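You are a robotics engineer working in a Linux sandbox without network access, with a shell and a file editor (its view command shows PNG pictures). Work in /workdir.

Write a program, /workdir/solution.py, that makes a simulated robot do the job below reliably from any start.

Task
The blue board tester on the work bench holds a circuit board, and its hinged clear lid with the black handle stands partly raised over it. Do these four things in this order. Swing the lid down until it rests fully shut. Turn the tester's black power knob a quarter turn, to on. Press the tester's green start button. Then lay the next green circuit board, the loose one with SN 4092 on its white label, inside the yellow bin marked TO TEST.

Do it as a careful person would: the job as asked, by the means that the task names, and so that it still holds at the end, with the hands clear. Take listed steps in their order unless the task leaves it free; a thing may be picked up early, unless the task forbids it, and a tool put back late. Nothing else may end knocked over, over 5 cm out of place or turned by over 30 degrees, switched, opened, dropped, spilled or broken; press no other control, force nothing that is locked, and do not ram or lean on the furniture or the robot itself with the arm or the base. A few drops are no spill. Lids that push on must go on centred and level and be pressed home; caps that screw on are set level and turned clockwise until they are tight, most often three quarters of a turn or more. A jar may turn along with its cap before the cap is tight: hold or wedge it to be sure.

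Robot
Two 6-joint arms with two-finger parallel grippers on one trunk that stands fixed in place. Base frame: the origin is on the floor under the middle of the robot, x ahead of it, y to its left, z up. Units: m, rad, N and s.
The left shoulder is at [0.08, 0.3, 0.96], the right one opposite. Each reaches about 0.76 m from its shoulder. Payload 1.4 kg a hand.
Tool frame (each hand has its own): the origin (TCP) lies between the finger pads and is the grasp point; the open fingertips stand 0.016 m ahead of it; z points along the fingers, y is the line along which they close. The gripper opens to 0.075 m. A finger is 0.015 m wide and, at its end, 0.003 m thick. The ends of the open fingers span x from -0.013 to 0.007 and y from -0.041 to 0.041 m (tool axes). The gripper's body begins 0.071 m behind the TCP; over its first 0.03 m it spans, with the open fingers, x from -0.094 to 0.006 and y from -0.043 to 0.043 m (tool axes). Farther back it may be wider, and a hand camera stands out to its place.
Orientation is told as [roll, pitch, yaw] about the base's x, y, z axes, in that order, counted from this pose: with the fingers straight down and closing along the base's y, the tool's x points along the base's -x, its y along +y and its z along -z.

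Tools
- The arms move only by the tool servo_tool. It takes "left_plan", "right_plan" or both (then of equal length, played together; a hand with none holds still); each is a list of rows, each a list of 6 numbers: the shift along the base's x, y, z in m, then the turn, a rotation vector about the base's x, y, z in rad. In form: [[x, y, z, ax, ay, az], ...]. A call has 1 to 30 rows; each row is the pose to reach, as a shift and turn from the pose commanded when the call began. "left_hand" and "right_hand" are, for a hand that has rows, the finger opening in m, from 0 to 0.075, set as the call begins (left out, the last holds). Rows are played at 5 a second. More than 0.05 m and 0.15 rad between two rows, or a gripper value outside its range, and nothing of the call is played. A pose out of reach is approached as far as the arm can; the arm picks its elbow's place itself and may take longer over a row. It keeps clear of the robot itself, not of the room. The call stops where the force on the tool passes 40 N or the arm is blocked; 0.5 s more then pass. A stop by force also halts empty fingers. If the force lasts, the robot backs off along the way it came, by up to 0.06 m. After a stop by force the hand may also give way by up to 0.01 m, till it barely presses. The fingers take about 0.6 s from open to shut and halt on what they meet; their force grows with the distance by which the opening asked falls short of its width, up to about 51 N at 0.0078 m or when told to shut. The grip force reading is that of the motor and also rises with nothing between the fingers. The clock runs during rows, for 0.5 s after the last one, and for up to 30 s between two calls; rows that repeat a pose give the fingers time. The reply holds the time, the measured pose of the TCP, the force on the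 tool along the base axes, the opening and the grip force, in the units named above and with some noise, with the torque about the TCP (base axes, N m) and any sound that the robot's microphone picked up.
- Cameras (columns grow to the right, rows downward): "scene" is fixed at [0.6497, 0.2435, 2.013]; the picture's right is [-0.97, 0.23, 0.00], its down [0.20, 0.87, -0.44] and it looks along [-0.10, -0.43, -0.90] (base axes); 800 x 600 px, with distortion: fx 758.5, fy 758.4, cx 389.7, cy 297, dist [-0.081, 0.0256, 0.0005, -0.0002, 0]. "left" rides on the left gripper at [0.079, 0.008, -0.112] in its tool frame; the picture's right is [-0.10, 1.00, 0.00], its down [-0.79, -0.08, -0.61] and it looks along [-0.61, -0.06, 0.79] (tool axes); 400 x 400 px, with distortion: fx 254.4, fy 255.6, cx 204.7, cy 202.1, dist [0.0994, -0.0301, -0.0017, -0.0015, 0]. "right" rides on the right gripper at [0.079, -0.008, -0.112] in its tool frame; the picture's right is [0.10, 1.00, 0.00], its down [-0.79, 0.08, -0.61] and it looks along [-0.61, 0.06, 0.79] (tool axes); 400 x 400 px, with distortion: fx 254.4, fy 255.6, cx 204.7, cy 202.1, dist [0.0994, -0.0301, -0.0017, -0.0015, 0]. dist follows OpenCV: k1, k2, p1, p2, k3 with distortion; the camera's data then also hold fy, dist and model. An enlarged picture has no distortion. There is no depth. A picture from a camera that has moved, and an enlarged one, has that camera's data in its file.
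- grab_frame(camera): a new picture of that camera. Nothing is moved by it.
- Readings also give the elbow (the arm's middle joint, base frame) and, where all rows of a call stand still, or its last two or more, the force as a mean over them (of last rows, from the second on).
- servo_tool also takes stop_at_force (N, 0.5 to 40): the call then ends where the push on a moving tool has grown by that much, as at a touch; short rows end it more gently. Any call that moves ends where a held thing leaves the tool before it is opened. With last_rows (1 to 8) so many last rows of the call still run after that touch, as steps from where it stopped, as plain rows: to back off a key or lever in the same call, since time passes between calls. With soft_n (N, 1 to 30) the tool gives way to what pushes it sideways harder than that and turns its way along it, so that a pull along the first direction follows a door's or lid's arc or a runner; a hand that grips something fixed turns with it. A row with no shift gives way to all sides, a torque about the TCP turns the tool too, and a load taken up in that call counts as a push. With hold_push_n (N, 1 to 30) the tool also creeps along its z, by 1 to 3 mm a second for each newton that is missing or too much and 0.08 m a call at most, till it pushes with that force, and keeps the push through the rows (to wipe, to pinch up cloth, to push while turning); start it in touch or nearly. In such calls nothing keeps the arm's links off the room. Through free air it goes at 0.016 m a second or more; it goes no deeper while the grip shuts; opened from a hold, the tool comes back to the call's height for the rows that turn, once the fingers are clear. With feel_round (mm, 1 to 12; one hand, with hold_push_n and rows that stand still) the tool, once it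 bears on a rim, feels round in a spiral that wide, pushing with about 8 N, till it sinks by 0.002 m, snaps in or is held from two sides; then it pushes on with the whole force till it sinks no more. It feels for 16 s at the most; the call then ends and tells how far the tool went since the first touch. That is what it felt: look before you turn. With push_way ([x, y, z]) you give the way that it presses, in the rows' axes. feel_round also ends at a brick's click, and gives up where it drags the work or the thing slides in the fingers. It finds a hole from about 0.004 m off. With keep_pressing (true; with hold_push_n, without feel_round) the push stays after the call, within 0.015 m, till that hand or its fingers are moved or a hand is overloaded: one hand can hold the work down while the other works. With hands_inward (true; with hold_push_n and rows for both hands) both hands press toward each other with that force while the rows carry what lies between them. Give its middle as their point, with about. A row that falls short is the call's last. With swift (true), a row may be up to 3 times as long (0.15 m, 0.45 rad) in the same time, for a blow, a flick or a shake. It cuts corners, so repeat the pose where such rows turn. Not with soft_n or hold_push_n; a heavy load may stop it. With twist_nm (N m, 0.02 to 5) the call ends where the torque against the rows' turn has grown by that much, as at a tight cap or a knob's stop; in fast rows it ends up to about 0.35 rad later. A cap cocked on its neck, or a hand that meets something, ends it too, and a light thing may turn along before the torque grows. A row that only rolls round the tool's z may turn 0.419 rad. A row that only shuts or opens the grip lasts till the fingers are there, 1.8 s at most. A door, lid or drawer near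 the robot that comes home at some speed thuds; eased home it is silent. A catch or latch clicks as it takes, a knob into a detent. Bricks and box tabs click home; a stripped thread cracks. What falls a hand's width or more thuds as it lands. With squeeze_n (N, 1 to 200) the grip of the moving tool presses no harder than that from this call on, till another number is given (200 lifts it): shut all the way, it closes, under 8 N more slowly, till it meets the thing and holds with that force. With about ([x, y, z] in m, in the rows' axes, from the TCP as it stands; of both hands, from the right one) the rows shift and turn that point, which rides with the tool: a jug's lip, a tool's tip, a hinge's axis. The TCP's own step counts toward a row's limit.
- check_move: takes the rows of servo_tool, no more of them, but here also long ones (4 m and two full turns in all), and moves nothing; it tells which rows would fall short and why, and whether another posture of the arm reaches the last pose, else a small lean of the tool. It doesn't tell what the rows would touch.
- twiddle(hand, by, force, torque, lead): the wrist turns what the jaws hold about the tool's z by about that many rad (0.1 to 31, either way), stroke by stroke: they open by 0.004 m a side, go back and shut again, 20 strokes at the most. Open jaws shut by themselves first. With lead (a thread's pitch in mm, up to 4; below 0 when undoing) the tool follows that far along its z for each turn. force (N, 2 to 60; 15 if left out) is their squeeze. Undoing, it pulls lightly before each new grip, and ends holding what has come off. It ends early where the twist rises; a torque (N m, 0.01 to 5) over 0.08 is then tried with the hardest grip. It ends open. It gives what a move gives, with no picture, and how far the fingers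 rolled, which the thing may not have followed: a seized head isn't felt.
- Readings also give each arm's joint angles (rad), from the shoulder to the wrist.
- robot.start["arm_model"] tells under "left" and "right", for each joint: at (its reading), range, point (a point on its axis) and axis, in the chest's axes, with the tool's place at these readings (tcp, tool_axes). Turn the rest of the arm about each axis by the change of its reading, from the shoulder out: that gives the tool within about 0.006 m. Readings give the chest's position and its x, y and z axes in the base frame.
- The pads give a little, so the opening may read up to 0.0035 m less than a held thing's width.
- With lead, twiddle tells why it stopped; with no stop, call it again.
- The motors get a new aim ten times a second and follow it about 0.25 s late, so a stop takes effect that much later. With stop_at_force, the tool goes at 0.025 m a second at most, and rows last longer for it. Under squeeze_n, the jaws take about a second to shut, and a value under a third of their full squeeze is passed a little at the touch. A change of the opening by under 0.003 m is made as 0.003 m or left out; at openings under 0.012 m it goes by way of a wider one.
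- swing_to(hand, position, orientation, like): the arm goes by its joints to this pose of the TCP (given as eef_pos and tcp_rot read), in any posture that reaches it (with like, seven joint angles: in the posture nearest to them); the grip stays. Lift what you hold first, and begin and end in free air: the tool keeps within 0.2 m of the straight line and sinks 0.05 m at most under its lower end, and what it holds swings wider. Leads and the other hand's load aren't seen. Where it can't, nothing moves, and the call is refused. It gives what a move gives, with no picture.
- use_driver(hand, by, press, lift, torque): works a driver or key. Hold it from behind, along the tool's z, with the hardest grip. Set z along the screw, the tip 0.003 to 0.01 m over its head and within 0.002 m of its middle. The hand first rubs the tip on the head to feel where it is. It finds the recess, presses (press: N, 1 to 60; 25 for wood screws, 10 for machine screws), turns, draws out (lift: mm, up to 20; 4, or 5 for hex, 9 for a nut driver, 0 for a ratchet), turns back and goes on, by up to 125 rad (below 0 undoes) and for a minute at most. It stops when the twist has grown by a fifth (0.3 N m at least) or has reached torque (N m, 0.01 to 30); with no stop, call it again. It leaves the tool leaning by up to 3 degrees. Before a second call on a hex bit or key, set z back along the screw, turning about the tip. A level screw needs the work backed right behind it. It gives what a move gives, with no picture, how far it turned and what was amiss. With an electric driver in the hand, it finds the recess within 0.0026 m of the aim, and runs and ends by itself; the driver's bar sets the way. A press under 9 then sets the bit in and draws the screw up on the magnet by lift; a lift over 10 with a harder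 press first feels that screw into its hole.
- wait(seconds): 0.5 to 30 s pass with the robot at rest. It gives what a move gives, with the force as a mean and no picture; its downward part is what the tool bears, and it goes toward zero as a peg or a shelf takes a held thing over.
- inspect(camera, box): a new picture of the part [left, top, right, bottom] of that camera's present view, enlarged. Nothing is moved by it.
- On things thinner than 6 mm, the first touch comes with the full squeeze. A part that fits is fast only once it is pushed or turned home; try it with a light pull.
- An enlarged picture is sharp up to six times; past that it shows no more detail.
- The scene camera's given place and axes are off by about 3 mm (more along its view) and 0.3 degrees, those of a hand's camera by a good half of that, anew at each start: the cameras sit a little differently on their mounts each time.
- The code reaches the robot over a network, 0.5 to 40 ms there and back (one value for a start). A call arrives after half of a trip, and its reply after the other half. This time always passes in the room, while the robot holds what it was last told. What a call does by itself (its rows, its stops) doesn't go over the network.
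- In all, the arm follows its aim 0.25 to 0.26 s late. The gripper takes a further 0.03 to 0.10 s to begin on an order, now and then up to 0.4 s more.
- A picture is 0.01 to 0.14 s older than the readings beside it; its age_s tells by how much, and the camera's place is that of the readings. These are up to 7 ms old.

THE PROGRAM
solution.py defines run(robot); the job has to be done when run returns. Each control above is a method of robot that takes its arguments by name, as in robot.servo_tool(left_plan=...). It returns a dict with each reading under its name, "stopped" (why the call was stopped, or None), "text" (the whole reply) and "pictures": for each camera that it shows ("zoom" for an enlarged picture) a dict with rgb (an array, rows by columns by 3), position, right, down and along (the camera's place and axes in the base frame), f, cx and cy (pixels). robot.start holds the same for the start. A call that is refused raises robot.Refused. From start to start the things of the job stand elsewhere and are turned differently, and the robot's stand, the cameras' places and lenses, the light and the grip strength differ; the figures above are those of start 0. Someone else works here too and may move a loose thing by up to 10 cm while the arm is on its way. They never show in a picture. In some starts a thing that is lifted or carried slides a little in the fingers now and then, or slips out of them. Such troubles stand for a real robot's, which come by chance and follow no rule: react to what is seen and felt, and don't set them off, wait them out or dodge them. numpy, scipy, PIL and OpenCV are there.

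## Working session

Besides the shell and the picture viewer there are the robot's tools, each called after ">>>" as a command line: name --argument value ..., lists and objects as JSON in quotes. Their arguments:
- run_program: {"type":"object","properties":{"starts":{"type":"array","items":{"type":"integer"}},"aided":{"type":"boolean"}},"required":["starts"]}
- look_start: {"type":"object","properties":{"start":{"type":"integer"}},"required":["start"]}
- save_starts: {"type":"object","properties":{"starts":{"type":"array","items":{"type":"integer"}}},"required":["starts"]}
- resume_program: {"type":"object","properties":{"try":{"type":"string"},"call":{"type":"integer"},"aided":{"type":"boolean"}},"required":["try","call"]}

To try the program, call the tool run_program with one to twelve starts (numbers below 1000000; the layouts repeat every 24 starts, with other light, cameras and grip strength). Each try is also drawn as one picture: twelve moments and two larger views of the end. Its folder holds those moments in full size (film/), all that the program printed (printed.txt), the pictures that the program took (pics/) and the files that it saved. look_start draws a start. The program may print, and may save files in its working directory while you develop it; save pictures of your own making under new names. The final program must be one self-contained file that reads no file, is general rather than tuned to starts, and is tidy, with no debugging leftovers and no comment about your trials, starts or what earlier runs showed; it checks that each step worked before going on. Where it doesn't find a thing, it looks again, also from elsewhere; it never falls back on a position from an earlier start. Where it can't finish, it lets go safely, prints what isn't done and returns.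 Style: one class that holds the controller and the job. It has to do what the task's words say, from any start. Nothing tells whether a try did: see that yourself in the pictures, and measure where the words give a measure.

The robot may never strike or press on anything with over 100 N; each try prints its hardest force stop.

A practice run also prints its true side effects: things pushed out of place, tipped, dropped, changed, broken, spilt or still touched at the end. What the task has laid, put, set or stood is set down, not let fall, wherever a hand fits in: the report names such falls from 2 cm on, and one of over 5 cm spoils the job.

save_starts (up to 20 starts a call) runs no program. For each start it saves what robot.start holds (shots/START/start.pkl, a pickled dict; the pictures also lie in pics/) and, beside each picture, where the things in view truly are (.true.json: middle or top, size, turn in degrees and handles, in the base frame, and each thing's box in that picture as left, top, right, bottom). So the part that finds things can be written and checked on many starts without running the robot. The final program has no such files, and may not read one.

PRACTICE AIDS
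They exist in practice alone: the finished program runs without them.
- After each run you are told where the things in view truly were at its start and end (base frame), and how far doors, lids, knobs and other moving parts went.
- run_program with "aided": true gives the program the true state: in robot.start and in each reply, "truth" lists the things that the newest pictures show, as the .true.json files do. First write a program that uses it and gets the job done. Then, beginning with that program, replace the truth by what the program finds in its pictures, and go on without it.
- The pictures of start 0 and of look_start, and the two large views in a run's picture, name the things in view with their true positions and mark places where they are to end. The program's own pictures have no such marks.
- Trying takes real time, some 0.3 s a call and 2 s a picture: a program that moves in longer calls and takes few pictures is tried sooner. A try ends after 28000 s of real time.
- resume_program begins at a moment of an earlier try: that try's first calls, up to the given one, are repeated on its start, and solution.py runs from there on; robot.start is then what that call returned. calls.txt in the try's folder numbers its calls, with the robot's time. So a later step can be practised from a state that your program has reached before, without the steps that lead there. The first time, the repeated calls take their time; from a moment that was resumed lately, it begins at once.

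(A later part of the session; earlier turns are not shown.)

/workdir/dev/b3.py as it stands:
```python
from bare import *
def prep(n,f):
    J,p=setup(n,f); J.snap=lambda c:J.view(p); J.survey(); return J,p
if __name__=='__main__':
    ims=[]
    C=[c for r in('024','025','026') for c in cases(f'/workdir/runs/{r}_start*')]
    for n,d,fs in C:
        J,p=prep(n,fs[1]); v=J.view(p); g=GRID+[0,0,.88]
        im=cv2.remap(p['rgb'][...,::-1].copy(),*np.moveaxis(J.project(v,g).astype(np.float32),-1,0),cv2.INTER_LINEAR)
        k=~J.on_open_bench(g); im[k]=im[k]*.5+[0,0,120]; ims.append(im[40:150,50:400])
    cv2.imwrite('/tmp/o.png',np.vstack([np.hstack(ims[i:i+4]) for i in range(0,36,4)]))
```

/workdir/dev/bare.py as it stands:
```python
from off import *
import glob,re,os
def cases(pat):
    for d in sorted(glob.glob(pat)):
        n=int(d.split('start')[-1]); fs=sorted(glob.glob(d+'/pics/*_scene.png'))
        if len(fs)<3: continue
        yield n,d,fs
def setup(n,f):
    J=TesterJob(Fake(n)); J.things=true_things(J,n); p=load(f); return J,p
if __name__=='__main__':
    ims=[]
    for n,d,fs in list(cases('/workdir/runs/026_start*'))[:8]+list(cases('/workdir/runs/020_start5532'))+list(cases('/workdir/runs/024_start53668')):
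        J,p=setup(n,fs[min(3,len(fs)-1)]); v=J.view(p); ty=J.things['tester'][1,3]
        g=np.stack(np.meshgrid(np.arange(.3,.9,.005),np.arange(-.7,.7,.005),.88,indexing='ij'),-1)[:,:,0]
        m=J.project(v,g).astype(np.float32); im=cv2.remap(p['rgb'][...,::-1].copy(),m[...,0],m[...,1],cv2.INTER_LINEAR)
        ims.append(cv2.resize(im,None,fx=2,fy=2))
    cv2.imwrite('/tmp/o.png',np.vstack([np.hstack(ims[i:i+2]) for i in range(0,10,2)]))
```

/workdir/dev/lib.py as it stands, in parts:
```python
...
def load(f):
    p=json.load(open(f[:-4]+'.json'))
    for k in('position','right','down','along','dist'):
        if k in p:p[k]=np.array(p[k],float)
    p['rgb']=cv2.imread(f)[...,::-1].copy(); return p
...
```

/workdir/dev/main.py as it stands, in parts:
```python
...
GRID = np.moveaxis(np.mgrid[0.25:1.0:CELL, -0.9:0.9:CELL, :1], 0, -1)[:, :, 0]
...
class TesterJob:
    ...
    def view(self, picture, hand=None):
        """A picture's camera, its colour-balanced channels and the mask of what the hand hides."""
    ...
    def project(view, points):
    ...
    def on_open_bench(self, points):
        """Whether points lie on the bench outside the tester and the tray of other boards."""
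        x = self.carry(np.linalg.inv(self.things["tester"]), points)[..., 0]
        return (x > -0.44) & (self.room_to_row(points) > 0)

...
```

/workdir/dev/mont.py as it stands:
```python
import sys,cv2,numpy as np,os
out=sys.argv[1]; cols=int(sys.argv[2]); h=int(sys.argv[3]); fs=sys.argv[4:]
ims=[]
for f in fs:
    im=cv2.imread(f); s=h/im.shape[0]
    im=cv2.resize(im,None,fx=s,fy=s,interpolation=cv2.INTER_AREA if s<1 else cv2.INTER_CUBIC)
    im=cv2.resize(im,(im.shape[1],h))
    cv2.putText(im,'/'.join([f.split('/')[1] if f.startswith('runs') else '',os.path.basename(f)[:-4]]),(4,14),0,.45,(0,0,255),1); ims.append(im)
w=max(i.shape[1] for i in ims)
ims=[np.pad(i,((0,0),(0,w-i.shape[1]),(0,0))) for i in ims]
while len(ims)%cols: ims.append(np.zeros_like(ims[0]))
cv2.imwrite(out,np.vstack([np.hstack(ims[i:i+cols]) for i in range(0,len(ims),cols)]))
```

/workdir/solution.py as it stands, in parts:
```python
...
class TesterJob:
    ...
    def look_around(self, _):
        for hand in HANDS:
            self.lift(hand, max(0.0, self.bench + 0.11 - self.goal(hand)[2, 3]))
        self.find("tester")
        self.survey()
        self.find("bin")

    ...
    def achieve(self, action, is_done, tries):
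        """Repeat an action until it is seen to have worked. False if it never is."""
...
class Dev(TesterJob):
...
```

>>> run_program --starts '[269081,272108,273117,274126,275135,276144,277153,278162,279171,280180,281189,282198]'

```text
start 269081: the program ran to its end; ended at 163 s after 100 calls; force stops 0; side effects: none; picture: runs/027_start269081/film.png
truly, at the start (base frame, m): tester lid middle [0.812, -0.25, 1.056], turned to 35.0 degrees (shut 0.0, open 100.0); tester power switch middle [0.647, -0.34, 0.966], turned to 0.0 degrees (shut 0.0, open 90.0); green start button middle [0.645, -0.16, 0.961], slid to -0.0 (shut 0.0, open 0.004); circuit board middle [0.519, 0.053, 0.887], turned -138.0 degrees; test bin top [0.536, -0.167, 0.884], turned 94.0 degrees; to test bin middle [0.536, -0.167, 0.91], turned 94.0 degrees; passed bin middle [0.68, 0.25, 0.91], turned -180.0 degrees; rework bin middle [0.68, 0.385, 0.91], turned -180.0 degrees
truly, at the end (base frame, m): tester lid middle [0.793, -0.25, 0.998], turned to 0.0 degrees (shut 0.0, open 100.0); tester power switch middle [0.647, -0.34, 0.966], turned to 89.6 degrees (shut 0.0, open 90.0); green start button middle [0.645, -0.16, 0.961], slid to -0.0 (shut 0.0, open 0.004); circuit board middle [0.557, -0.149, 0.891], turned -177.0 degrees; test bin top [0.536, -0.167, 0.884], turned 94.0 degrees
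truly, parts that move: tester lid turns from 0 (shut) to 100 (open) degrees: 35 at the start, -0 to 35 on the way, 0 at the end; tester power switch turns from 0 (shut) to 90 (open) degrees: 0 at the start, 0 to 89.6 on the way, 89.6 at the end; green start button slides from 0 (shut) to 4 (open) mm: -0 at the start, -0 to 4 on the way, -0 at the end; yellow read button slides from 0 (shut) to 4 (open) mm: -0 at the start, -0 to -0 on the way, -0 at the end
sim 162 s real 297 s

start 272108: the program ran to its end; ended at 183 s after 104 calls; force stops 0; side effects: none; picture: runs/027_start272108/film.png
truly, at the start (base frame, m): tester lid middle [0.812, -0.1, 1.056], turned to 35.0 degrees (shut 0.0, open 100.0); tester power switch middle [0.647, -0.19, 0.966], turned to 0.0 degrees (shut 0.0, open 90.0); green start button middle [0.645, -0.01, 0.961], slid to -0.0 (shut 0.0, open 0.004); circuit board middle [0.428, -0.017, 0.887], turned -3.0 degrees; test bin top [0.466, -0.389, 0.884], turned 33.0 degrees; to test bin middle [0.466, -0.389, 0.91], turned 33.0 degrees; passed bin middle [0.68, 0.4, 0.91], turned -180.0 degrees; circuit board middle [0.668, -0.448, 0.918], turned 179.0 degrees; yellow read button middle [0.745, 0.272, 0.914], slid to -0.0 (shut 0.0, open 0.004); rework bin middle [0.68, 0.535, 0.91], turned -180.0 degrees
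truly, at the end (base frame, m): tester lid middle [0.793, -0.1, 0.998], turned to -0.0 degrees (shut 0.0, open 100.0); tester power switch middle [0.647, -0.19, 0.966], turned to 90.0 degrees (shut 0.0, open 90.0); green start button middle [0.645, -0.01, 0.961], slid to -0.0 (shut 0.0, open 0.004); circuit board middle [0.454, -0.4, 0.891], turned -57.0 degrees; test bin top [0.466, -0.389, 0.884], turned 34.0 degrees; to test bin middle [0.466, -0.389, 0.91], turned 34.0 degrees
truly, parts that move: tester lid turns from 0 (shut) to 100 (open) degrees: 35 at the start, -0 to 35 on the way, -0 at the end; tester power switch turns from 0 (shut) to 90 (open) degrees: 0 at the start, 0 to 90 on the way, 90 at the end; green start button slides from 0 (shut) to 4 (open) mm: -0 at the start, -0 to 4 on the way, -0 at the end; yellow read button slides from 0 (shut) to 4 (open) mm: -0 at the start, -0 to -0 on the way, -0 at the end
sim 183 s real 347 s

start 273117: the program ran to its end; ended at 163 s after 96 calls; force stops 0; side effects: none; picture: runs/027_start273117/film.png
truly, at the start (base frame, m): tester lid middle [0.812, 0.35, 1.056], turned to 35.0 degrees (shut 0.0, open 100.0); tester power switch middle [0.647, 0.26, 0.966], turned to 0.0 degrees (shut 0.0, open 90.0); green start button middle [0.645, 0.44, 0.961], slid to -0.0 (shut 0.0, open 0.004); circuit board middle [0.432, 0.202, 0.887], turned 81.0 degrees; test bin top [0.477, 0.051, 0.884], turned 82.0 degrees; to test bin middle [0.477, 0.051, 0.91], turned 82.0 degrees; circuit board middle [0.668, -0.11, 0.918], turned 180.0 degrees; circuit board middle [0.668, 0.002, 0.918], turned 179.0 degrees
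truly, at the end (base frame, m): tester lid middle [0.793, 0.35, 0.998], turned to 0.0 degrees (shut 0.0, open 100.0); tester power switch middle [0.647, 0.26, 0.966], turned to 90.0 degrees (shut 0.0, open 90.0); green start button middle [0.645, 0.44, 0.961], slid to -0.0 (shut 0.0, open 0.004); circuit board middle [0.484, 0.074, 0.891], turned 172.0 degrees; test bin top [0.477, 0.051, 0.884], turned 82.0 degrees; white near button middle [0.394, -0.53, 0.904], slid to -0.0 (shut 0.0, open 0.004); black far button middle [0.394, -0.58, 0.904], slid to -0.0 (shut 0.0, open 0.004); red stop button middle [0.405, -0.695, 0.918], slid to 0.0 (shut 0.0, open 0.007); drive switch middle [0.495, -0.535, 0.909], turned to 0.0 degrees (shut 0.0, open 90.0)
truly, parts that move: tester lid turns from 0 (shut) to 100 (open) degrees: 35 at the start, -0 to 35 on the way, 0 at the end; tester power switch turns from 0 (shut) to 90 (open) degrees: 0 at the start, 0 to 90 on the way, 90 at the end; green start button slides from 0 (shut) to 4 (open) mm: -0 at the start, -0 to 4 on the way, -0 at the end; yellow read button slides from 0 (shut) to 4 (open) mm: -0 at the start, -0 to -0 on the way, -0 at the end; white near button slides from 0 (shut) to 4 (open) mm: -0 at the start, -0 to -0 on the way, -0 at the end; black far button slides from 0 (shut) to 4 (open) mm: -0 at the start, -0 to -0 on the way, -0 at the end; red stop button slides from 0 (shut) to 7 (open) mm: 0 at the start, 0 to 0 on the way, 0 at the end; drive switch turns from 0 (shut) to 90 (open) degrees: 0 at the start, 0 to 0 on the way, 0 at the end
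sim 162 s real 332 s

start 274126: the program ran to its end; ended at 154 s after 92 calls; force stops 0; side effects: none; picture: runs/027_start274126/film.png
truly, at the start (base frame, m): tester lid middle [0.812, -0.25, 1.056], turned to 35.0 degrees (shut 0.0, open 100.0); tester power switch middle [0.647, -0.34, 0.966], turned to 0.0 degrees (shut 0.0, open 90.0); green start button middle [0.645, -0.16, 0.961], slid to -0.0 (shut 0.0, open 0.004); circuit board middle [0.51, 0.019, 0.887], turned 136.0 degrees; test bin top [0.507, -0.23, 0.884], turned -6.0 degrees; to test bin middle [0.507, -0.23, 0.91], turned -6.0 degrees; passed bin middle [0.68, 0.25, 0.91], turned -180.0 degrees; rework bin middle [0.68, 0.385, 0.91], turned -180.0 degrees
truly, at the end (base frame, m): tester lid middle [0.793, -0.25, 0.998], turned to 0.0 degrees (shut 0.0, open 100.0); tester power switch middle [0.647, -0.34, 0.966], turned to 90.0 degrees (shut 0.0, open 90.0); green start button middle [0.645, -0.16, 0.961], slid to -0.0 (shut 0.0, open 0.004); circuit board middle [0.505, -0.233, 0.891], turned 72.0 degrees; test bin top [0.506, -0.23, 0.884], turned -7.0 degrees; to test bin middle [0.506, -0.23, 0.91], turned -7.0 degrees
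truly, parts that move: tester lid turns from 0 (shut) to 100 (open) degrees: 35 at the start, -0 to 35 on the way, 0 at the end; tester power switch turns from 0 (shut) to 90 (open) degrees: 0 at the start, 0 to 90 on the way, 90 at the end; green start button slides from 0 (shut) to 4 (open) mm: -0 at the start, -0 to 4 on the way, -0 at the end; yellow read button slides from 0 (shut) to 4 (open) mm: -0 at the start, -0 to -0 on the way, -0 at the end
sim 153 s real 286 s

start 275135: the program ran to its end; ended at 166 s after 98 calls; force stops 0; side effects: none; picture: runs/027_start275135/film.png
truly, at the start (base frame, m): tester lid middle [0.812, -0.1, 1.056], turned to 35.0 degrees (shut 0.0, open 100.0); tester power switch middle [0.647, -0.19, 0.966], turned to 0.0 degrees (shut 0.0, open 90.0); green start button middle [0.645, -0.01, 0.961], slid to -0.0 (shut 0.0, open 0.004); circuit board middle [0.54, -0.002, 0.887], turned 119.0 degrees; test bin top [0.414, -0.184, 0.884], turned 48.0 degrees; to test bin middle [0.414, -0.184, 0.91], turned 48.0 degrees; circuit board middle [0.668, -0.448, 0.918], turned 179.0 degrees; passed bin middle [0.68, 0.4, 0.91], turned -180.0 degrees; yellow read button middle [0.745, 0.272, 0.914], slid to -0.0 (shut 0.0, open 0.004)
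truly, at the end (base frame, m): tester lid middle [0.793, -0.1, 0.998], turned to 0.0 degrees (shut 0.0, open 100.0); tester power switch middle [0.647, -0.19, 0.966], turned to 90.0 degrees (shut 0.0, open 90.0); green start button middle [0.645, -0.01, 0.961], slid to -0.0 (shut 0.0, open 0.004); circuit board middle [0.419, -0.19, 0.891], turned 128.0 degrees; test bin top [0.414, -0.184, 0.884], turned 48.0 degrees; to test bin middle [0.414, -0.184, 0.91], turned 48.0 degrees
truly, parts that move: tester lid turns from 0 (shut) to 100 (open) degrees: 35 at the start, -0 to 35 on the way, 0 at the end; tester power switch turns from 0 (shut) to 90 (open) degrees: 0 at the start, 0 to 90 on the way, 90 at the end; green start button slides from 0 (shut) to 4 (open) mm: -0 at the start, -0 to 4 on the way, -0 at the end; yellow read button slides from 0 (shut) to 4 (open) mm: -0 at the start, -0 to -0 on the way, -0 at the end
sim 165 s real 323 s

start 276144: the program ran to its end; ended at 185 s after 107 calls; force stops 0; side effects: none; picture: runs/027_start276144/film.png
truly, at the start (base frame, m): tester lid middle [0.812, -0.2, 1.056], turned to 35.0 degrees (shut 0.0, open 100.0); tester power switch middle [0.647, -0.29, 0.966], turned to 0.0 degrees (shut 0.0, open 90.0); green start button middle [0.645, -0.11, 0.961], slid to -0.0 (shut 0.0, open 0.004); circuit board middle [0.455, -0.08, 0.887], turned 148.0 degrees; test bin top [0.489, -0.267, 0.884], turned -21.0 degrees; to test bin middle [0.489, -0.267, 0.91], turned -21.0 degrees; rework bin middle [0.68, 0.435, 0.91], turned -180.0 degrees; circuit board middle [0.668, -0.548, 0.918], turned 179.0 degrees
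truly, at the end (base frame, m): tester lid middle [0.793, -0.2, 0.998], turned to 0.0 degrees (shut 0.0, open 100.0); tester power switch middle [0.647, -0.29, 0.966], turned to 90.0 degrees (shut 0.0, open 90.0); green start button middle [0.645, -0.11, 0.961], slid to -0.0 (shut 0.0, open 0.004); circuit board middle [0.492, -0.263, 0.891], turned -111.0 degrees; test bin top [0.489, -0.267, 0.884], turned -21.0 degrees; to test bin middle [0.489, -0.267, 0.91], turned -21.0 degrees
truly, parts that move: tester lid turns from 0 (shut) to 100 (open) degrees: 35 at the start, -0 to 35 on the way, 0 at the end; tester power switch turns from 0 (shut) to 90 (open) degrees: 0 at the start, 0 to 90 on the way, 90 at the end; green start button slides from 0 (shut) to 4 (open) mm: -0 at the start, -0 to 4 on the way, -0 at the end; yellow read button slides from 0 (shut) to 4 (open) mm: -0 at the start, -0 to -0 on the way, -0 at the end
sim 184 s real 379 s

start 277153: the program ran to its end; ended at 167 s after 98 calls; force stops 0; side effects: none; picture: runs/027_start277153/film.png
truly, at the start (base frame, m): tester lid middle [0.812, 0.15, 1.056], turned to 35.0 degrees (shut 0.0, open 100.0); tester power switch middle [0.647, 0.06, 0.966], turned to 0.0 degrees (shut 0.0, open 90.0); green start button middle [0.645, 0.24, 0.961], slid to -0.0 (shut 0.0, open 0.004); circuit board middle [0.473, 0.091, 0.887], turned 18.0 degrees; test bin top [0.446, -0.207, 0.884], turned -22.0 degrees; to test bin middle [0.446, -0.207, 0.91], turned -22.0 degrees; white near button middle [0.394, -0.73, 0.904], slid to -0.0 (shut 0.0, open 0.004); circuit board middle [0.668, -0.31, 0.918], turned 180.0 degrees; circuit board middle [0.668, -0.422, 0.918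], turned -180.0 degrees; drive switch middle [0.495, -0.735, 0.909], turned to 0.0 degrees (shut 0.0, open 90.0); circuit board middle [0.668, -0.198, 0.918], turned 179.0 degrees; circuit board middle [0.668, -0.534, 0.918], turned -180.0 degrees; black far button middle [0.394, -0.78, 0.904], slid to -0.0 (shut 0.0, open 0.004)
truly, at the end (base frame, m): tester lid middle [0.793, 0.15, 0.998], turned to -0.0 degrees (shut 0.0, open 100.0); tester power switch middle [0.647, 0.06, 0.966], turned to 89.9 degrees (shut 0.0, open 90.0); green start button middle [0.645, 0.24, 0.961], slid to -0.0 (shut 0.0, open 0.004); circuit board middle [0.474, -0.207, 0.891], turned 67.0 degrees; test bin top [0.446, -0.207, 0.884], turned -22.0 degrees; white near button middle [0.394, -0.73, 0.904], slid to -0.0 (shut 0.0, open 0.004); black far button middle [0.394, -0.78, 0.904], slid to -0.0 (shut 0.0, open 0.004); to test bin middle [0.446, -0.207, 0.91], turned -22.0 degrees; drive switch middle [0.495, -0.735, 0.909], turned to 0.0 degrees (shut 0.0, open 90.0); clamp switch middle [0.495, -0.81, 0.909], turned to 0.0 degrees (shut 0.0, open 90.0)
truly, parts that move: tester lid turns from 0 (shut) to 100 (open) degrees: 35 at the start, -0 to 35 on the way, -0 at the end; tester power switch turns from 0 (shut) to 90 (open) degrees: 0 at the start, 0 to 89.9 on the way, 89.9 at the end; green start button slides from 0 (shut) to 4 (open) mm: -0 at the start, -0 to 4 on the way, -0 at the end; white near button slides from 0 (shut) to 4 (open) mm: -0 at the start, -0 to -0 on the way, -0 at the end; drive switch turns from 0 (shut) to 90 (open) degrees: 0 at the start, 0 to 0 on the way, 0 at the end; black far button slides from 0 (shut) to 4 (open) mm: -0 at the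 start, -0 to -0 on the way, -0 at the end; clamp switch turns from 0 (shut) to 90 (open) degrees: 0 at the start, 0 to 0 on the way, 0 at the end; yellow read button slides from 0 (shut) to 4 (open) mm: -0 at the start, -0 to -0 on the way, -0 at the end
sim 166 s real 321 s

start 278162: the program ran to its end; ended at 178 s after 102 calls; force stops 0; side effects: none; picture: runs/027_start278162/film.png
truly, at the start (base frame, m): tester lid middle [0.812, -0.15, 1.056], turned to 35.0 degrees (shut 0.0, open 100.0); tester power switch middle [0.647, -0.24, 0.966], turned to 0.0 degrees (shut 0.0, open 90.0); green start button middle [0.645, -0.06, 0.961], slid to -0.0 (shut 0.0, open 0.004); circuit board middle [0.464, 0.135, 0.887], turned -140.0 degrees; test bin top [0.447, -0.153, 0.884], turned 14.0 degrees; to test bin middle [0.447, -0.153, 0.91], turned 14.0 degrees; passed bin middle [0.68, 0.35, 0.91], turned -180.0 degrees; circuit board middle [0.668, -0.498, 0.918], turned 179.0 degrees; yellow read button middle [0.745, 0.222, 0.914], slid to -0.0 (shut 0.0, open 0.004)
truly, at the end (base frame, m): tester lid middle [0.793, -0.15, 0.998], turned to 0.0 degrees (shut 0.0, open 100.0); tester power switch middle [0.647, -0.24, 0.966], turned to 90.0 degrees (shut 0.0, open 90.0); green start button middle [0.645, -0.06, 0.961], slid to -0.0 (shut 0.0, open 0.004); circuit board middle [0.469, -0.157, 0.891], turned 105.0 degrees; test bin top [0.447, -0.153, 0.884], turned 14.0 degrees; to test bin middle [0.447, -0.153, 0.91], turned 14.0 degrees
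truly, parts that move: tester lid turns from 0 (shut) to 100 (open) degrees: 35 at the start, -0 to 35 on the way, 0 at the end; tester power switch turns from 0 (shut) to 90 (open) degrees: 0 at the start, 0 to 90 on the way, 90 at the end; green start button slides from 0 (shut) to 4 (open) mm: -0 at the start, -0 to 4 on the way, -0 at the end; yellow read button slides from 0 (shut) to 4 (open) mm: -0 at the start, -0 to -0 on the way, -0 at the end
sim 177 s real 321 s

start 279171: the program ran to its end; ended at 168 s after 99 calls; force stops 0; side effects: none; picture: runs/027_start279171/film.png
truly, at the start (base frame, m): tester lid middle [0.812, -0.25, 1.056], turned to 35.0 degrees (shut 0.0, open 100.0); tester power switch middle [0.647, -0.34, 0.966], turned to 0.0 degrees (shut 0.0, open 90.0); green start button middle [0.645, -0.16, 0.961], slid to -0.0 (shut 0.0, open 0.004); circuit board middle [0.385, 0.092, 0.887], turned -41.0 degrees; test bin top [0.472, -0.235, 0.884], turned -168.0 degrees; to test bin middle [0.472, -0.235, 0.91], turned -168.0 degrees; passed bin middle [0.68, 0.25, 0.91], turned -180.0 degrees; rework bin middle [0.68, 0.385, 0.91], turned -180.0 degrees; circuit board middle [0.668, -0.598, 0.918], turned 179.0 degrees
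truly, at the end (base frame, m): tester lid middle [0.793, -0.25, 0.998], turned to -0.0 degrees (shut 0.0, open 100.0); tester power switch middle [0.647, -0.34, 0.966], turned to 90.0 degrees (shut 0.0, open 90.0); green start button middle [0.645, -0.16, 0.961], slid to -0.0 (shut 0.0, open 0.004); circuit board middle [0.459, -0.243, 0.891], turned -169.0 degrees; test bin top [0.472, -0.235, 0.884], turned -168.0 degrees; to test bin middle [0.472, -0.235, 0.91], turned -168.0 degrees
truly, parts that move: tester lid turns from 0 (shut) to 100 (open) degrees: 35 at the start, -0 to 35 on the way, -0 at the end; tester power switch turns from 0 (shut) to 90 (open) degrees: 0 at the start, 0 to 90 on the way, 90 at the end; green start button slides from 0 (shut) to 4 (open) mm: -0 at the start, -0 to 4 on the way, -0 at the end; yellow read button slides from 0 (shut) to 4 (open) mm: -0 at the start, -0 to -0 on the way, -0 at the end
sim 167 s real 315 s

start 280180: the program ran to its end; ended at 164 s after 98 calls; force stops 0; side effects: none; picture: runs/027_start280180/film.png
truly, at the start (base frame, m): tester lid middle [0.812, 0.15, 1.056], turned to 35.0 degrees (shut 0.0, open 100.0); tester power switch middle [0.647, 0.06, 0.966], turned to 0.0 degrees (shut 0.0, open 90.0); green start button middle [0.645, 0.24, 0.961], slid to -0.0 (shut 0.0, open 0.004); circuit board middle [0.472, 0.261, 0.887], turned 67.0 degrees; test bin top [0.495, -0.008, 0.884], turned 122.0 degrees; to test bin middle [0.495, -0.008, 0.91], turned 122.0 degrees; circuit board middle [0.668, -0.198, 0.918], turned 179.0 degrees
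truly, at the end (base frame, m): tester lid middle [0.793, 0.15, 0.998], turned to 0.0 degrees (shut 0.0, open 100.0); tester power switch middle [0.647, 0.06, 0.966], turned to 90.0 degrees (shut 0.0, open 90.0); green start button middle [0.645, 0.24, 0.961], slid to -0.0 (shut 0.0, open 0.004); circuit board middle [0.505, -0.001, 0.891], turned 32.0 degrees; test bin top [0.495, -0.008, 0.884], turned 122.0 degrees; white near button middle [0.394, -0.73, 0.904], slid to -0.0 (shut 0.0, open 0.004); black far button middle [0.394, -0.78, 0.904], slid to -0.0 (shut 0.0, open 0.004); drive switch middle [0.495, -0.735, 0.909], turned to 0.0 degrees (shut 0.0, open 90.0); clamp switch middle [0.495, -0.81, 0.909], turned to 0.0 degrees (shut 0.0, open 90.0)
truly, parts that move: tester lid turns from 0 (shut) to 100 (open) degrees: 35 at the start, -0 to 35 on the way, 0 at the end; tester power switch turns from 0 (shut) to 90 (open) degrees: 0 at the start, 0 to 90 on the way, 90 at the end; green start button slides from 0 (shut) to 4 (open) mm: -0 at the start, -0 to 4 on the way, -0 at the end; yellow read button slides from 0 (shut) to 4 (open) mm: -0 at the start, -0 to -0 on the way, -0 at the end; white near button slides from 0 (shut) to 4 (open) mm: -0 at the start, -0 to -0 on the way, -0 at the end; black far button slides from 0 (shut) to 4 (open) mm: -0 at the start, -0 to -0 on the way, -0 at the end; drive switch turns from 0 (shut) to 90 (open) degrees: 0 at the start, 0 to 0 on the way, 0 at the end; clamp switch turns from 0 (shut) to 90 (open) degrees: 0 at the start, 0 to 0 on the way, 0 at the end
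sim 163 s real 317 s

start 281189: the program ran to its end; ended at 162 s after 95 calls; force stops 0; side effects: none; picture: runs/027_start281189/film.png
truly, at the start (base frame, m): tester lid middle [0.812, 0.15, 1.056], turned to 35.0 degrees (shut 0.0, open 100.0); tester power switch middle [0.647, 0.06, 0.966], turned to 0.0 degrees (shut 0.0, open 90.0); green start button middle [0.645, 0.24, 0.961], slid to -0.0 (shut 0.0, open 0.004); circuit board middle [0.459, 0.179, 0.887], turned -92.0 degrees; test bin top [0.391, -0.079, 0.884], turned 100.0 degrees; to test bin middle [0.391, -0.079, 0.91], turned 100.0 degrees; circuit board middle [0.668, -0.198, 0.918], turned 179.0 degrees; circuit board middle [0.668, -0.31, 0.918], turned 180.0 degrees; circuit board middle [0.668, -0.422, 0.918], turned -180.0 degrees; circuit board middle [0.741, -0.198, 0.918], turned -179.0 degrees
truly, at the end (base frame, m): tester lid middle [0.793, 0.15, 0.998], turned to -0.0 degrees (shut 0.0, open 100.0); tester power switch middle [0.647, 0.06, 0.966], turned to 89.5 degrees (shut 0.0, open 90.0); green start button middle [0.645, 0.24, 0.961], slid to -0.0 (shut 0.0, open 0.004); circuit board middle [0.375, -0.066, 0.891], turned -170.0 degrees; test bin top [0.391, -0.079, 0.884], turned 100.0 degrees; white near button middle [0.394, -0.73, 0.904], slid to -0.0 (shut 0.0, open 0.004); black far button middle [0.394, -0.78, 0.904], slid to -0.0 (shut 0.0, open 0.004); drive switch middle [0.495, -0.735, 0.909], turned to 0.0 degrees (shut 0.0, open 90.0); clamp switch middle [0.495, -0.81, 0.909], turned to 0.0 degrees (shut 0.0, open 90.0); to test bin middle [0.391, -0.079, 0.91], turned 100.0 degrees
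truly, parts that move: tester lid turns from 0 (shut) to 100 (open) degrees: 35 at the start, -0 to 35 on the way, -0 at the end; tester power switch turns from 0 (shut) to 90 (open) degrees: 0 at the start, 0 to 89.5 on the way, 89.5 at the end; green start button slides from 0 (shut) to 4 (open) mm: -0 at the start, -0 to 4 on the way, -0 at the end; drive switch turns from 0 (shut) to 90 (open) degrees: 0 at the start, 0 to 0 on the way, 0 at the end; yellow read button slides from 0 (shut) to 4 (open) mm: -0 at the start, -0 to -0 on the way, -0 at the end; white near button slides from 0 (shut) to 4 (open) mm: -0 at the start, -0 to -0 on the way, -0 at the end; black far button slides from 0 (shut) to 4 (open) mm: -0 at the start, -0 to -0 on the way, -0 at the end; clamp switch turns from 0 (shut) to 90 (open) degrees: 0 at the start, 0 to 0 on the way, 0 at the end
sim 161 s real 296 s

start 282198: the program ran to its end; ended at 155 s after 93 calls; force stops 0; side effects: none; picture: runs/027_start282198/film.png
truly, at the start (base frame, m): tester lid middle [0.812, 0.15, 1.056], turned to 35.0 degrees (shut 0.0, open 100.0); tester power switch middle [0.647, 0.06, 0.966], turned to 0.0 degrees (shut 0.0, open 90.0); green start button middle [0.645, 0.24, 0.961], slid to -0.0 (shut 0.0, open 0.004); circuit board middle [0.445, 0.292, 0.887], turned -160.0 degrees; test bin top [0.398, 0.083, 0.884], turned 65.0 degrees; to test bin middle [0.398, 0.083, 0.91], turned 65.0 degrees; circuit board middle [0.668, -0.198, 0.918], turned 179.0 degrees
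truly, at the end (base frame, m): tester lid middle [0.793, 0.15, 0.998], turned to -0.0 degrees (shut 0.0, open 100.0); tester power switch middle [0.647, 0.06, 0.966], turned to 90.0 degrees (shut 0.0, open 90.0); green start button middle [0.645, 0.24, 0.961], slid to -0.0 (shut 0.0, open 0.004); circuit board middle [0.402, 0.09, 0.891], turned 155.0 degrees; test bin top [0.398, 0.083, 0.884], turned 65.0 degrees; white near button middle [0.394, -0.73, 0.904], slid to -0.0 (shut 0.0, open 0.004); black far button middle [0.394, -0.78, 0.904], slid to -0.0 (shut 0.0, open 0.004); drive switch middle [0.495, -0.735, 0.909], turned to 0.0 degrees (shut 0.0, open 90.0); to test bin middle [0.398, 0.083, 0.91], turned 65.0 degrees; clamp switch middle [0.495, -0.81, 0.909], turned to 0.0 degrees (shut 0.0, open 90.0)
truly, parts that move: tester lid turns from 0 (shut) to 100 (open) degrees: 35 at the start, -0 to 35 on the way, -0 at the end; tester power switch turns from 0 (shut) to 90 (open) degrees: 0 at the start, 0 to 90 on the way, 90 at the end; green start button slides from 0 (shut) to 4 (open) mm: -0 at the start, -0 to 4 on the way, -0 at the end; yellow read button slides from 0 (shut) to 4 (open) mm: -0 at the start, -0 to -0 on the way, -0 at the end; white near button slides from 0 (shut) to 4 (open) mm: -0 at the start, -0 to -0 on the way, -0 at the end; black far button slides from 0 (shut) to 4 (open) mm: -0 at the start, -0 to -0 on the way, -0 at the end; drive switch turns from 0 (shut) to 90 (open) degrees: 0 at the start, 0 to 0 on the way, 0 at the end; clamp switch turns from 0 (shut) to 90 (open) degrees: 0 at the start, 0 to 0 on the way, 0 at the end
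sim 155 s real 303 s
```

```bash
cd /workdir; python3 dev/summ.py runs/027_start* | cut -c1-230; sed -n 76,80p runs/026_start269081/calls.txt | cut -c1-100
```

```text
027_start269081 L35 L34 <c> L-0 H-0 P2 <c> P92 P92 <c> P92 D.31 21:.85/.86 22:.85/.86 23:.76/.91 24:.76/.91 25:.66/.70 26:.64/.76 | tes0.97 bis1.00 teh0.77 bos0.94 bih1.00 
027_start272108 L35 L35 <c> L0 H-0 P2 <c> P92 P92 <c> REJECT REJECT REJECT P92 D.29 24:.78/.94 25:.78/.93 26:.67/.97 27:.67/.97 28:.60/.90 29:.60/.95 | tes0.99 bis0.98 teh0.25 bos0.89 bih1.00 
027_start273117 L34 L34 <c> L-0 H-0 P0 <c> P90 P90 <c> P90 D.32 21:.85/.82 22:.85/.83 23:.85/.86 24:.85/.86 25:.65/.87 26:.65/.94 | tes0.98 bis0.98 teh0.83 bos0.94 bih1.00 
027_start274126 L34 L34 <c> L0 H-0 P-2 <c> P90 P90 <c> P90 D.30 21:.86/.88 22:.86/.87 23:.86/.82 24:.86/.82 25:.30/.61 26:.33/.76 | tes0.96 bis0.75 teh0.77 bos0.95 bih0.93 
027_start275135 L35 L35 <c> L-0 H-0 P0 <c> P92 P92 REJECT <c> P92 D.31 21:.85/.78 22:.78/.78 23:.85/.84 24:.85/.85 25:.65/.87 26:.65/.84 | tes0.97 bis1.00 teh0.65 bos0.91 bih1.00 
027_start276144 L35 L34 <c> L-0 H-1 P0 <c> P90 P90 <c> P90 D.30 21:.85/.82 22:.85/.82 23:.85/.12 24:.40/.71 REJECT 27:.85/.81 28:.85/.82 29:.85/.89 30:.85/.90 31:.65/.87 32:.64/.81 | tes0.97 bis0.95 teh0.81 bos0.93 bih1.00 
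027_start277153 L35 L35 <c> L0 H-0 P-2 <c> P90 P90 <c> P90 D.30 21:.78/.77 22:.78/.73 23:.85/.85 24:.85/.85 25:.62/.72 26:.62/.62 | tes0.98 bis1.00 teh0.76 bos0.98 bih1.00 
027_start278162 L35 L35 <c> L-0 H-0 P0 <c> P90 P90 <c> REJECT P90 D.28 22:.78/.85 23:.78/.85 24:.85/.97 25:.85/.97 26:.66/.78 27:.67/.89 | tes0.96 bis0.84 teh0.38 bos0.86 bih0.94 
027_start279171 L35 L34 <c> L0 H-0 P0 <c> P90 P90 <c> P90 D.30 21:.75/.96 22:.75/.96 23:.47/.94 24:.47/.94 25:.69/.94 26:.68/.92 | tes0.97 bis0.98 teh0.75 bos0.93 bih1.00 
027_start280180 L34 L34 <c> L-0 H-0 P0 <c> P90 P90 <c> P90 D.30 21:.86/.65 22:.86/.67 23:.79/.66 24:.79/.66 25:.41/.81 26:.41/.86 | tes0.90 bis1.00 teh0.77 bos0.91 bih0.97 
027_start281189 L35 L35 <c> L0 H-0 P2 <c> P88 P88 <c> P88 D.31 21:.78/.94 22:.78/.94 23:.75/.90 24:.75/.90 25:.65/.90 26:.64/.96 | tes0.97 bis0.98 teh0.81 bos0.89 bih0.96 
027_start282198 L35 L35 <c> L0 H-0 P2 <c> P92 P92 <c> P92 D.31 21:.85/.92 22:.85/.92 23:.82/.95 24:.82/.95 25:.65/.84 26:.65/.93 | tes0.95 bis0.98 teh0.79 bos0.93 bih0.95 
76 130.1 s servo_tool
77 134.2 s servo_tool
78 138.4 s servo_tool
79 139.1 s swing_to
80 139.1 s grab_frame
```

>>> resume_program --try "026_start269081" --call 79

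```text
start 269081: the program crashed; ended at 139 s after 0 calls; force stops 0; side effects: none; picture: runs/028_start269081/film.png
truly, at the start (base frame, m): tester lid middle [0.812, -0.25, 1.056], turned to 35.0 degrees (shut 0.0, open 100.0); tester power switch middle [0.647, -0.34, 0.966], turned to 0.0 degrees (shut 0.0, open 90.0); green start button middle [0.645, -0.16, 0.961], slid to -0.0 (shut 0.0, open 0.004); circuit board middle [0.519, 0.053, 0.887], turned -138.0 degrees; test bin top [0.536, -0.167, 0.884], turned 94.0 degrees; to test bin middle [0.536, -0.167, 0.91], turned 94.0 degrees; passed bin middle [0.68, 0.25, 0.91], turned -180.0 degrees; rework bin middle [0.68, 0.385, 0.91], turned -180.0 degrees
truly, at the end (base frame, m): tester lid middle [0.793, -0.25, 0.998], turned to 0.0 degrees (shut 0.0, open 100.0); tester power switch middle [0.647, -0.34, 0.966], turned to 89.6 degrees (shut 0.0, open 90.0); green start button middle [0.645, -0.16, 0.961], slid to -0.0 (shut 0.0, open 0.004); circuit board middle [0.611, 0.021, 0.887], turned -153.0 degrees; test bin top [0.536, -0.167, 0.884], turned 94.0 degrees
truly, parts that move: tester lid turns from 0 (shut) to 100 (open) degrees: 35 at the start, -0 to 35 on the way, 0 at the end; tester power switch turns from 0 (shut) to 90 (open) degrees: 0 at the start, 0 to 89.6 on the way, 89.6 at the end; green start button slides from 0 (shut) to 4 (open) mm: -0 at the start, -0 to 4 on the way, -0 at the end; yellow read button slides from 0 (shut) to 4 (open) mm: -0 at the start, -0 to -0 on the way, -0 at the end
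Traceback (most recent call last):
  File "solution.py", line 1157, in run
    d = Dev(robot); d.run(); print('sim %.0f s real %.0f s' % (d.now['time'], time.time() - d.t0))
  File "solution.py", line 1111, in __init__
    super().__init__(robot)
    ~~~~~~~~~~~~~~~~^^^^^^^
  File "solution.py", line 63, in __init__
    self.scene = robot.start["pictures"]["scene"]
                 ~~~~~~~~~~~~~~~~~~~~~~~^^^^^^^^^
KeyError: 'scene'
```

```bash
cd /workdir; cat >> solution.py <<'E'
def run(robot):
    import pickle
    s0 = pickle.load(open('/workdir/shots/17/start.pkl', 'rb'))
    st = dict(s0); st.update(robot.start); st['pictures'] = robot.grab_frame(camera='scene')['pictures']; robot.start = st
    d = Dev(robot); d.look_around(0); d.lid_angle = 0.0
    print(d.achieve(d.move_board, d.board_is_in_bin, 6))
E
for s in 272108 278162 275135; do echo $s; grep -E "FIT .* tester (left|right)|ERROR" runs/027_start$s/log.txt | sed 's/  */ /g' | cut -c1-130 | sed -n '9,20p' | grep -B1 -A2 False; done; python3 dev/mont.py /tmp/o.png 3 420 runs/027_start272108/fit_1[6789]_tester.jpg runs/027_start272108/fit_20_tester.jpg runs/027_start278162/fit_17_tester.jpg
```

```text
272108
 125.3 FIT 18 tester left seen 1.00 m 0.27 d [ -6.9 -1.4 -16.8] [-1.7 -4.8 1.2] at [ 753.8 -102.7 967.0] 1.2
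 125.3 ERROR False [-19.6 -6.7 7.2] [-2.7 0.1 0.5]
 127.7 FIT 19 tester left seen 0.99 m 0.29 d [10.6 21.2 8.2] [ 1.1 2.2 -0.0] at [755.5 -80.1 957.2] -0.1
 127.7 ERROR False [-19.6 -6.7 7.2] [-2.7 0.1 0.5]
278162
 112.8 FIT 17 tester right seen 1.00 m 0.38 d [-7.8 12.0 -0.9] [ 2.4 -4.5 1.3] at [ 756.1 -124.2 973.7] 1.4
 112.8 ERROR False [-5.9 2.3 3.2] [ 1.1 -2.1 2.5]
 115.2 FIT 18 tester right seen 1.00 m 0.91 d [-2.0 -3.0 -0.3] [0.1 0.6 0.0] at [ 755.0 -148.3 948.0] 0.1
 115.2 ERROR True [-3.9 5.2 3.5] [ 1.0 -2.7 2.5]
275135
 91.4 FIT 15 tester right seen 0.35 m 0.65 d [-6.1 -5.0 5.3] [-0.7 0.6 0.8] at [ 754.9 -103.8 961.2] 0.7
 91.4 ERROR False [ 0.1 -2.4 1.1] [-4.1 -0.4 2.0]
 93.3 FIT 16 tester right seen 0.50 m 0.79 d [ 0.2 -0.2 3.6] [0.1 0.6 0.0] at [760.3 -99.5 958.4] -0.0
 93.3 ERROR True [-0.1 -2.1 -2.5] [-4.2 -1.0 2.0]
```

>>> resume_program --try "026_start269081" --call 79

```text
start 269081: the program ran to its end; ended at 313 s after 108 calls; force stops 0; side effects: none; picture: runs/029_start269081/film.png
truly, at the start (base frame, m): tester lid middle [0.812, -0.25, 1.056], turned to 35.0 degrees (shut 0.0, open 100.0); tester power switch middle [0.647, -0.34, 0.966], turned to 0.0 degrees (shut 0.0, open 90.0); green start button middle [0.645, -0.16, 0.961], slid to -0.0 (shut 0.0, open 0.004); circuit board middle [0.519, 0.053, 0.887], turned -138.0 degrees; test bin top [0.536, -0.167, 0.884], turned 94.0 degrees; to test bin middle [0.536, -0.167, 0.91], turned 94.0 degrees; passed bin middle [0.68, 0.25, 0.91], turned -180.0 degrees; rework bin middle [0.68, 0.385, 0.91], turned -180.0 degrees
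truly, at the end (base frame, m): tester lid middle [0.793, -0.25, 0.998], turned to 0.0 degrees (shut 0.0, open 100.0); tester power switch middle [0.647, -0.34, 0.966], turned to 89.6 degrees (shut 0.0, open 90.0); green start button middle [0.645, -0.16, 0.961], slid to -0.0 (shut 0.0, open 0.004); circuit board middle [0.611, 0.021, 0.887], turned -153.0 degrees; test bin top [0.538, -0.168, 0.884], turned 93.0 degrees
truly, parts that move: tester lid turns from 0 (shut) to 100 (open) degrees: 35 at the start, 0 to 35 on the way, 0 at the end; tester power switch turns from 0 (shut) to 90 (open) degrees: 0 at the start, 0 to 89.6 on the way, 89.6 at the end; green start button slides from 0 (shut) to 4 (open) mm: -0 at the start, -0 to -0 on the way, -0 at the end; yellow read button slides from 0 (shut) to 4 (open) mm: -0 at the start, -0 to -0 on the way, -0 at the end
Trouble: the board can't be reached where it lies.
Trouble: the board can't be reached where it lies.
False
```

View /tmp/o.png

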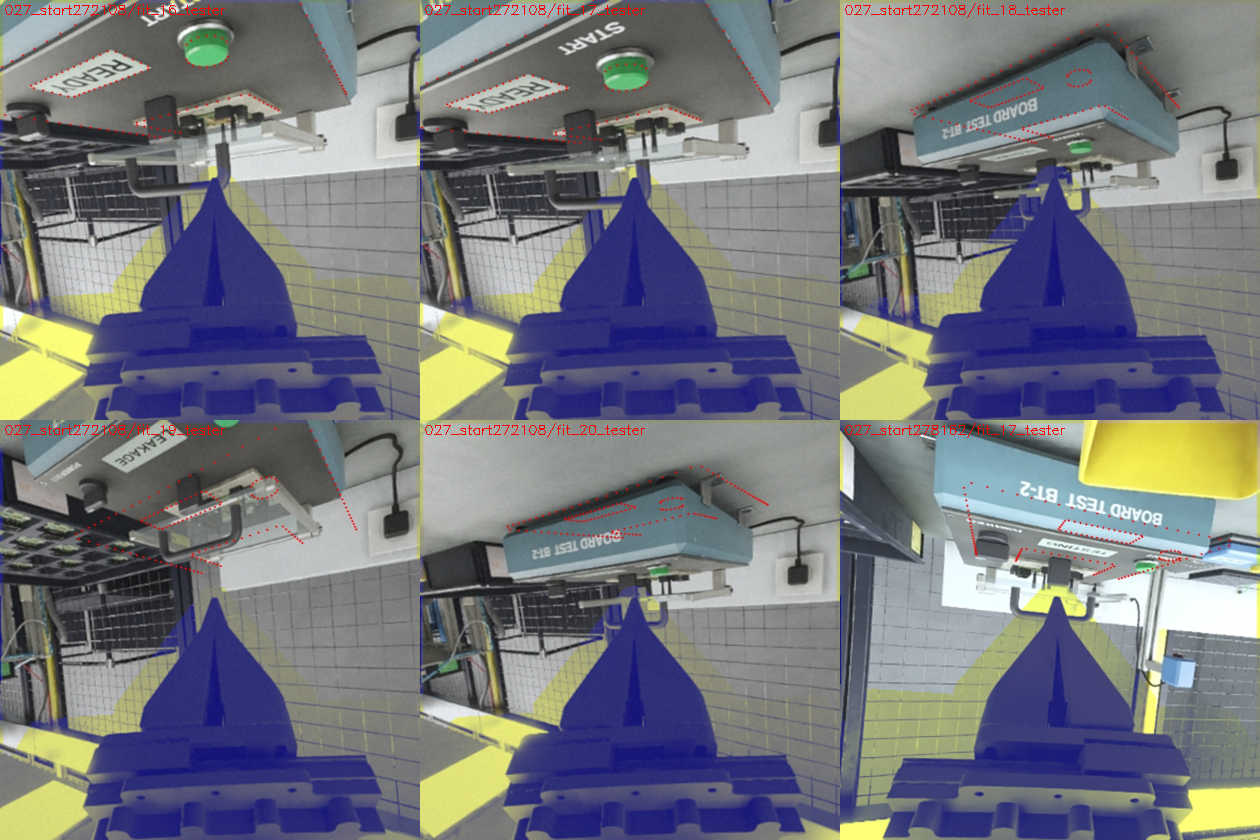

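```bash
cd /workdir; cat runs/029_start269081/log.txt | sed 's/  */ /g' | cut -c1-140 | grep -vE "transit/(park|find)" | head -36; cd dev; python3 - <<'E'
from b3 import *
import glob
fs=sorted(glob.glob('/workdir/runs/029_start269081/pics/*_scene.png')); print(fs[:5])
J,p=prep(269081,fs[2]); v=J.view(p); g=GRID+[0,0,.88]
im=cv2.remap(p['rgb'][...,::-1].copy(),*np.moveaxis(J.project(v,g).astype(np.float32),-1,0),cv2.INTER_LINEAR)
k=~J.on_open_bench(g); im[k]=im[k]*.6+[0,0,100]; cv2.imwrite('/tmp/o.png',cv2.resize(im[40:150,150:320],None,fx=4,fy=4))
E
```

```text
 140.6 l line/lift n 5 p [ 212.6 483.3 1017.9] err [-0.1 0.2 0.4] r0.2 F [2 2 2] gap 75.0 
 142.2 r line/lift n 5 p [ 219.6 -481.6 1005.9] err [-0.8 0.3 -0.1] r0.2 F [-1 1 0] gap 40.0 
 146.8 FIT 1 tester None seen 1.00 m 1.00 d [ 0.7 -1.1 4.2] [-0.0 0.0 0.1] at [ 756.5 -253.9 959.2] -0.2
 146.8 FIT 2 bin None seen 1.00 m 1.00 d [-0.1 -1.0 -0.3] [ 0.1 0.0 -0.2] at [ 533.5 -169.9 883.9] 94.0
 146.8 FIT 3 bin None seen 1.00 m 1.00 d [ 0.6 -1.1 -0.4] [0.1 0.0 0.7] at [ 533.4 -169.9 883.8] 94.0
 146.8 FIT 4 board None seen 0.86 m 0.94 d [ 0.7 -2.2 0.2] [-0.0 0.0 -0.2] at [608.3 16.9 884.4] -153.3
 150.6 r grip/pick_up n 6 p [ 212.9 -483.2 1022.8] err [-1.5 0.8 3.8] r0.6 F [0 0 0] gap 40.0 
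 154.7 r transit/pick_up n 18 p [ 489.3 -357.4 1056.9] err [ -83.0 -322.3 71.9] r35.2 F [-1 -1 0] gap 40.0 
 158.8 r transit/pick_up n 18 p [574.0 -34.8 987.1] err [1.7 0.3 2.1] r0.6 F [-5 -3 -2] gap 40.0 
 158.8 FIT 5 board right seen 0.78 m 0.88 d [ 3.2 -3.6 -13.4] [0.9 2.6 0.7] at [606.2 15.3 870.1] -152.7
 158.8 FIT 6 board right seen 0.85 m 0.90 d [ 21.1 11.8 -13.7] [0.9 2.4 0.7] at [605.9 14.9 870.5] -153.0
 158.8 ERROR True [-2.7 4.0 13.0] [-0.9 -2.4 -0.3]
 161.3 r line/close_in n 7 p [623.4 -12.6 946.5] err [ -1.3 -0.1 -23.9] r2.4 F [6 4 0] gap 40.0 
 163.0 r line/close_in n 6 p [624.8 -12.2 940.8] err [-0.2 0.1 5.3] r0.7 F [-7 -4 -2] gap 40.0 
 163.0 FIT 7 board right seen 0.82 m 0.94 d [4.1 0.0 1.5] [0.4 0.5 0.5] at [611.6 17.2 886.0] -152.8
 163.0 FIT 8 board right seen 0.82 m 0.94 d [-2.4 -3.0 1.4] [ 0.5 0.6 -0.3] at [611.7 17.3 886.0] -152.7
 163.0 ERROR True [-6.8 4.0 11.5] [-1.3 -3.0 -0.7]
 165.6 r line/close_in n 7 p [625.6 -11.7 927.3] err [0.6 0.6 7.7] r0.8 F [0 1 4] gap 40.0 
 167.1 r settle/settle n 5 p [625.6 -11.2 926.6] err [0.6 1.1 7.0] r0.6 F [0 2 5] gap 40.0 
 168.6 r settle/settle n 5 p [625.5 -12.1 925.8] err [0.5 0.2 6.2] r0.5 F [3 3 6] gap 40.0 
 168.6 SLACK [[-8, -13, -14, -17, -11, -3], [5, 32, 27, 10, 8, 10]]
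 170.5 r line/close_in n 7 p [625.5 -11.8 929.7] err [ 0.5 0.5 24.1] r2.0 F [-1 1 6] gap 40.0 
 173.6 r grip/close_in n 6 p [625.7 -11.7 929.9] err [ 0.7 0.6 24.3] r2.1 F [0 0 6] gap 0.0 
 175.6 r grip/pick_up n 6 p [632.5 -15.7 918.5] err [ 0.7 0.6 24.4] r2.1 F [-1 0 6] gap 40.0 
 178.1 r line/pick_up n 10 p [ 622.5 -13.4 1008.3] err [-1.6 -0.5 3.3] r0.4 F [ 3 2 -1] gap 40.0 
 187.5 FIT 9 bin None seen 1.00 m 1.00 d [ 0.1 -0.4 -0.0] [0.0 0.0 0.8] at [ 533.8 -170.5 884.2] 94.0
 187.5 FIT 10 board None seen 0.86 m 0.93 d [ 0.7 -1.9 0.0] [-0.0 -0.0 -0.4] at [608.3 17.0 884.2] -153.3
 190.2 r grip/pick_up n 6 p [ 210.3 -477.6 1016.0] err [-4.1 6.4 -3.0] r1.6 F [ 1 -1 1] gap 40.0 
 194.3 r transit/pick_up n 18 p [ 491.7 -359.7 1050.1] err [ -80.6 -324.6 65.1] r35.9 F [-3 0 -1] gap 40.0 
 198.4 r transit/pick_up n 18 p [575.5 -33.2 978.7] err [ 3.2 1.9 -6.3] r0.3 F [-4 -3 0] gap 40.0 
 198.4 FIT 11 board right seen 0.78 m 0.88 d [ 3.5 -4.6 -13.1] [1.1 2.8 0.9] at [606.4 14.7 870.6] -152.4
 198.4 FIT 12 board right seen 0.78 m 0.88 d [ 21.4 11.5 -13.6] [1.1 2.6 2.0] at [606.1 14.5 870.8] -152.8
 198.4 ERROR True [-4.1 4.9 12.8] [-1.1 -2.8 -0.9]
 201.0 r line/close_in n 7 p [627.3 -11.8 947.5] err [ 2.7 0.7 -22.8] r1.6 F [ 4 2 -1] gap 40.0 
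 202.7 r line/close_in n 6 p [624.2 -11.7 931.7] err [-0.7 0.5 -3.8] r0.3 F [-10 -7 -2] gap 40.0 
 202.7 FIT 13 board right seen 0.82 m 0.93 d [1.9 4.1 1.8] [ 0.4 -0.1 0.0] at [610.3 21.5 886.1] -153.3
['/workdir/runs/029_start269081/pics/102_scene.png', '/workdir/runs/029_start269081/pics/110_scene.png', '/workdir/runs/029_start269081/pics/112_scene.png', '/workdir/runs/029_start269081/pics/113_scene.png', '/workdir/runs/029_start269081/pics/115_scene.png']
```

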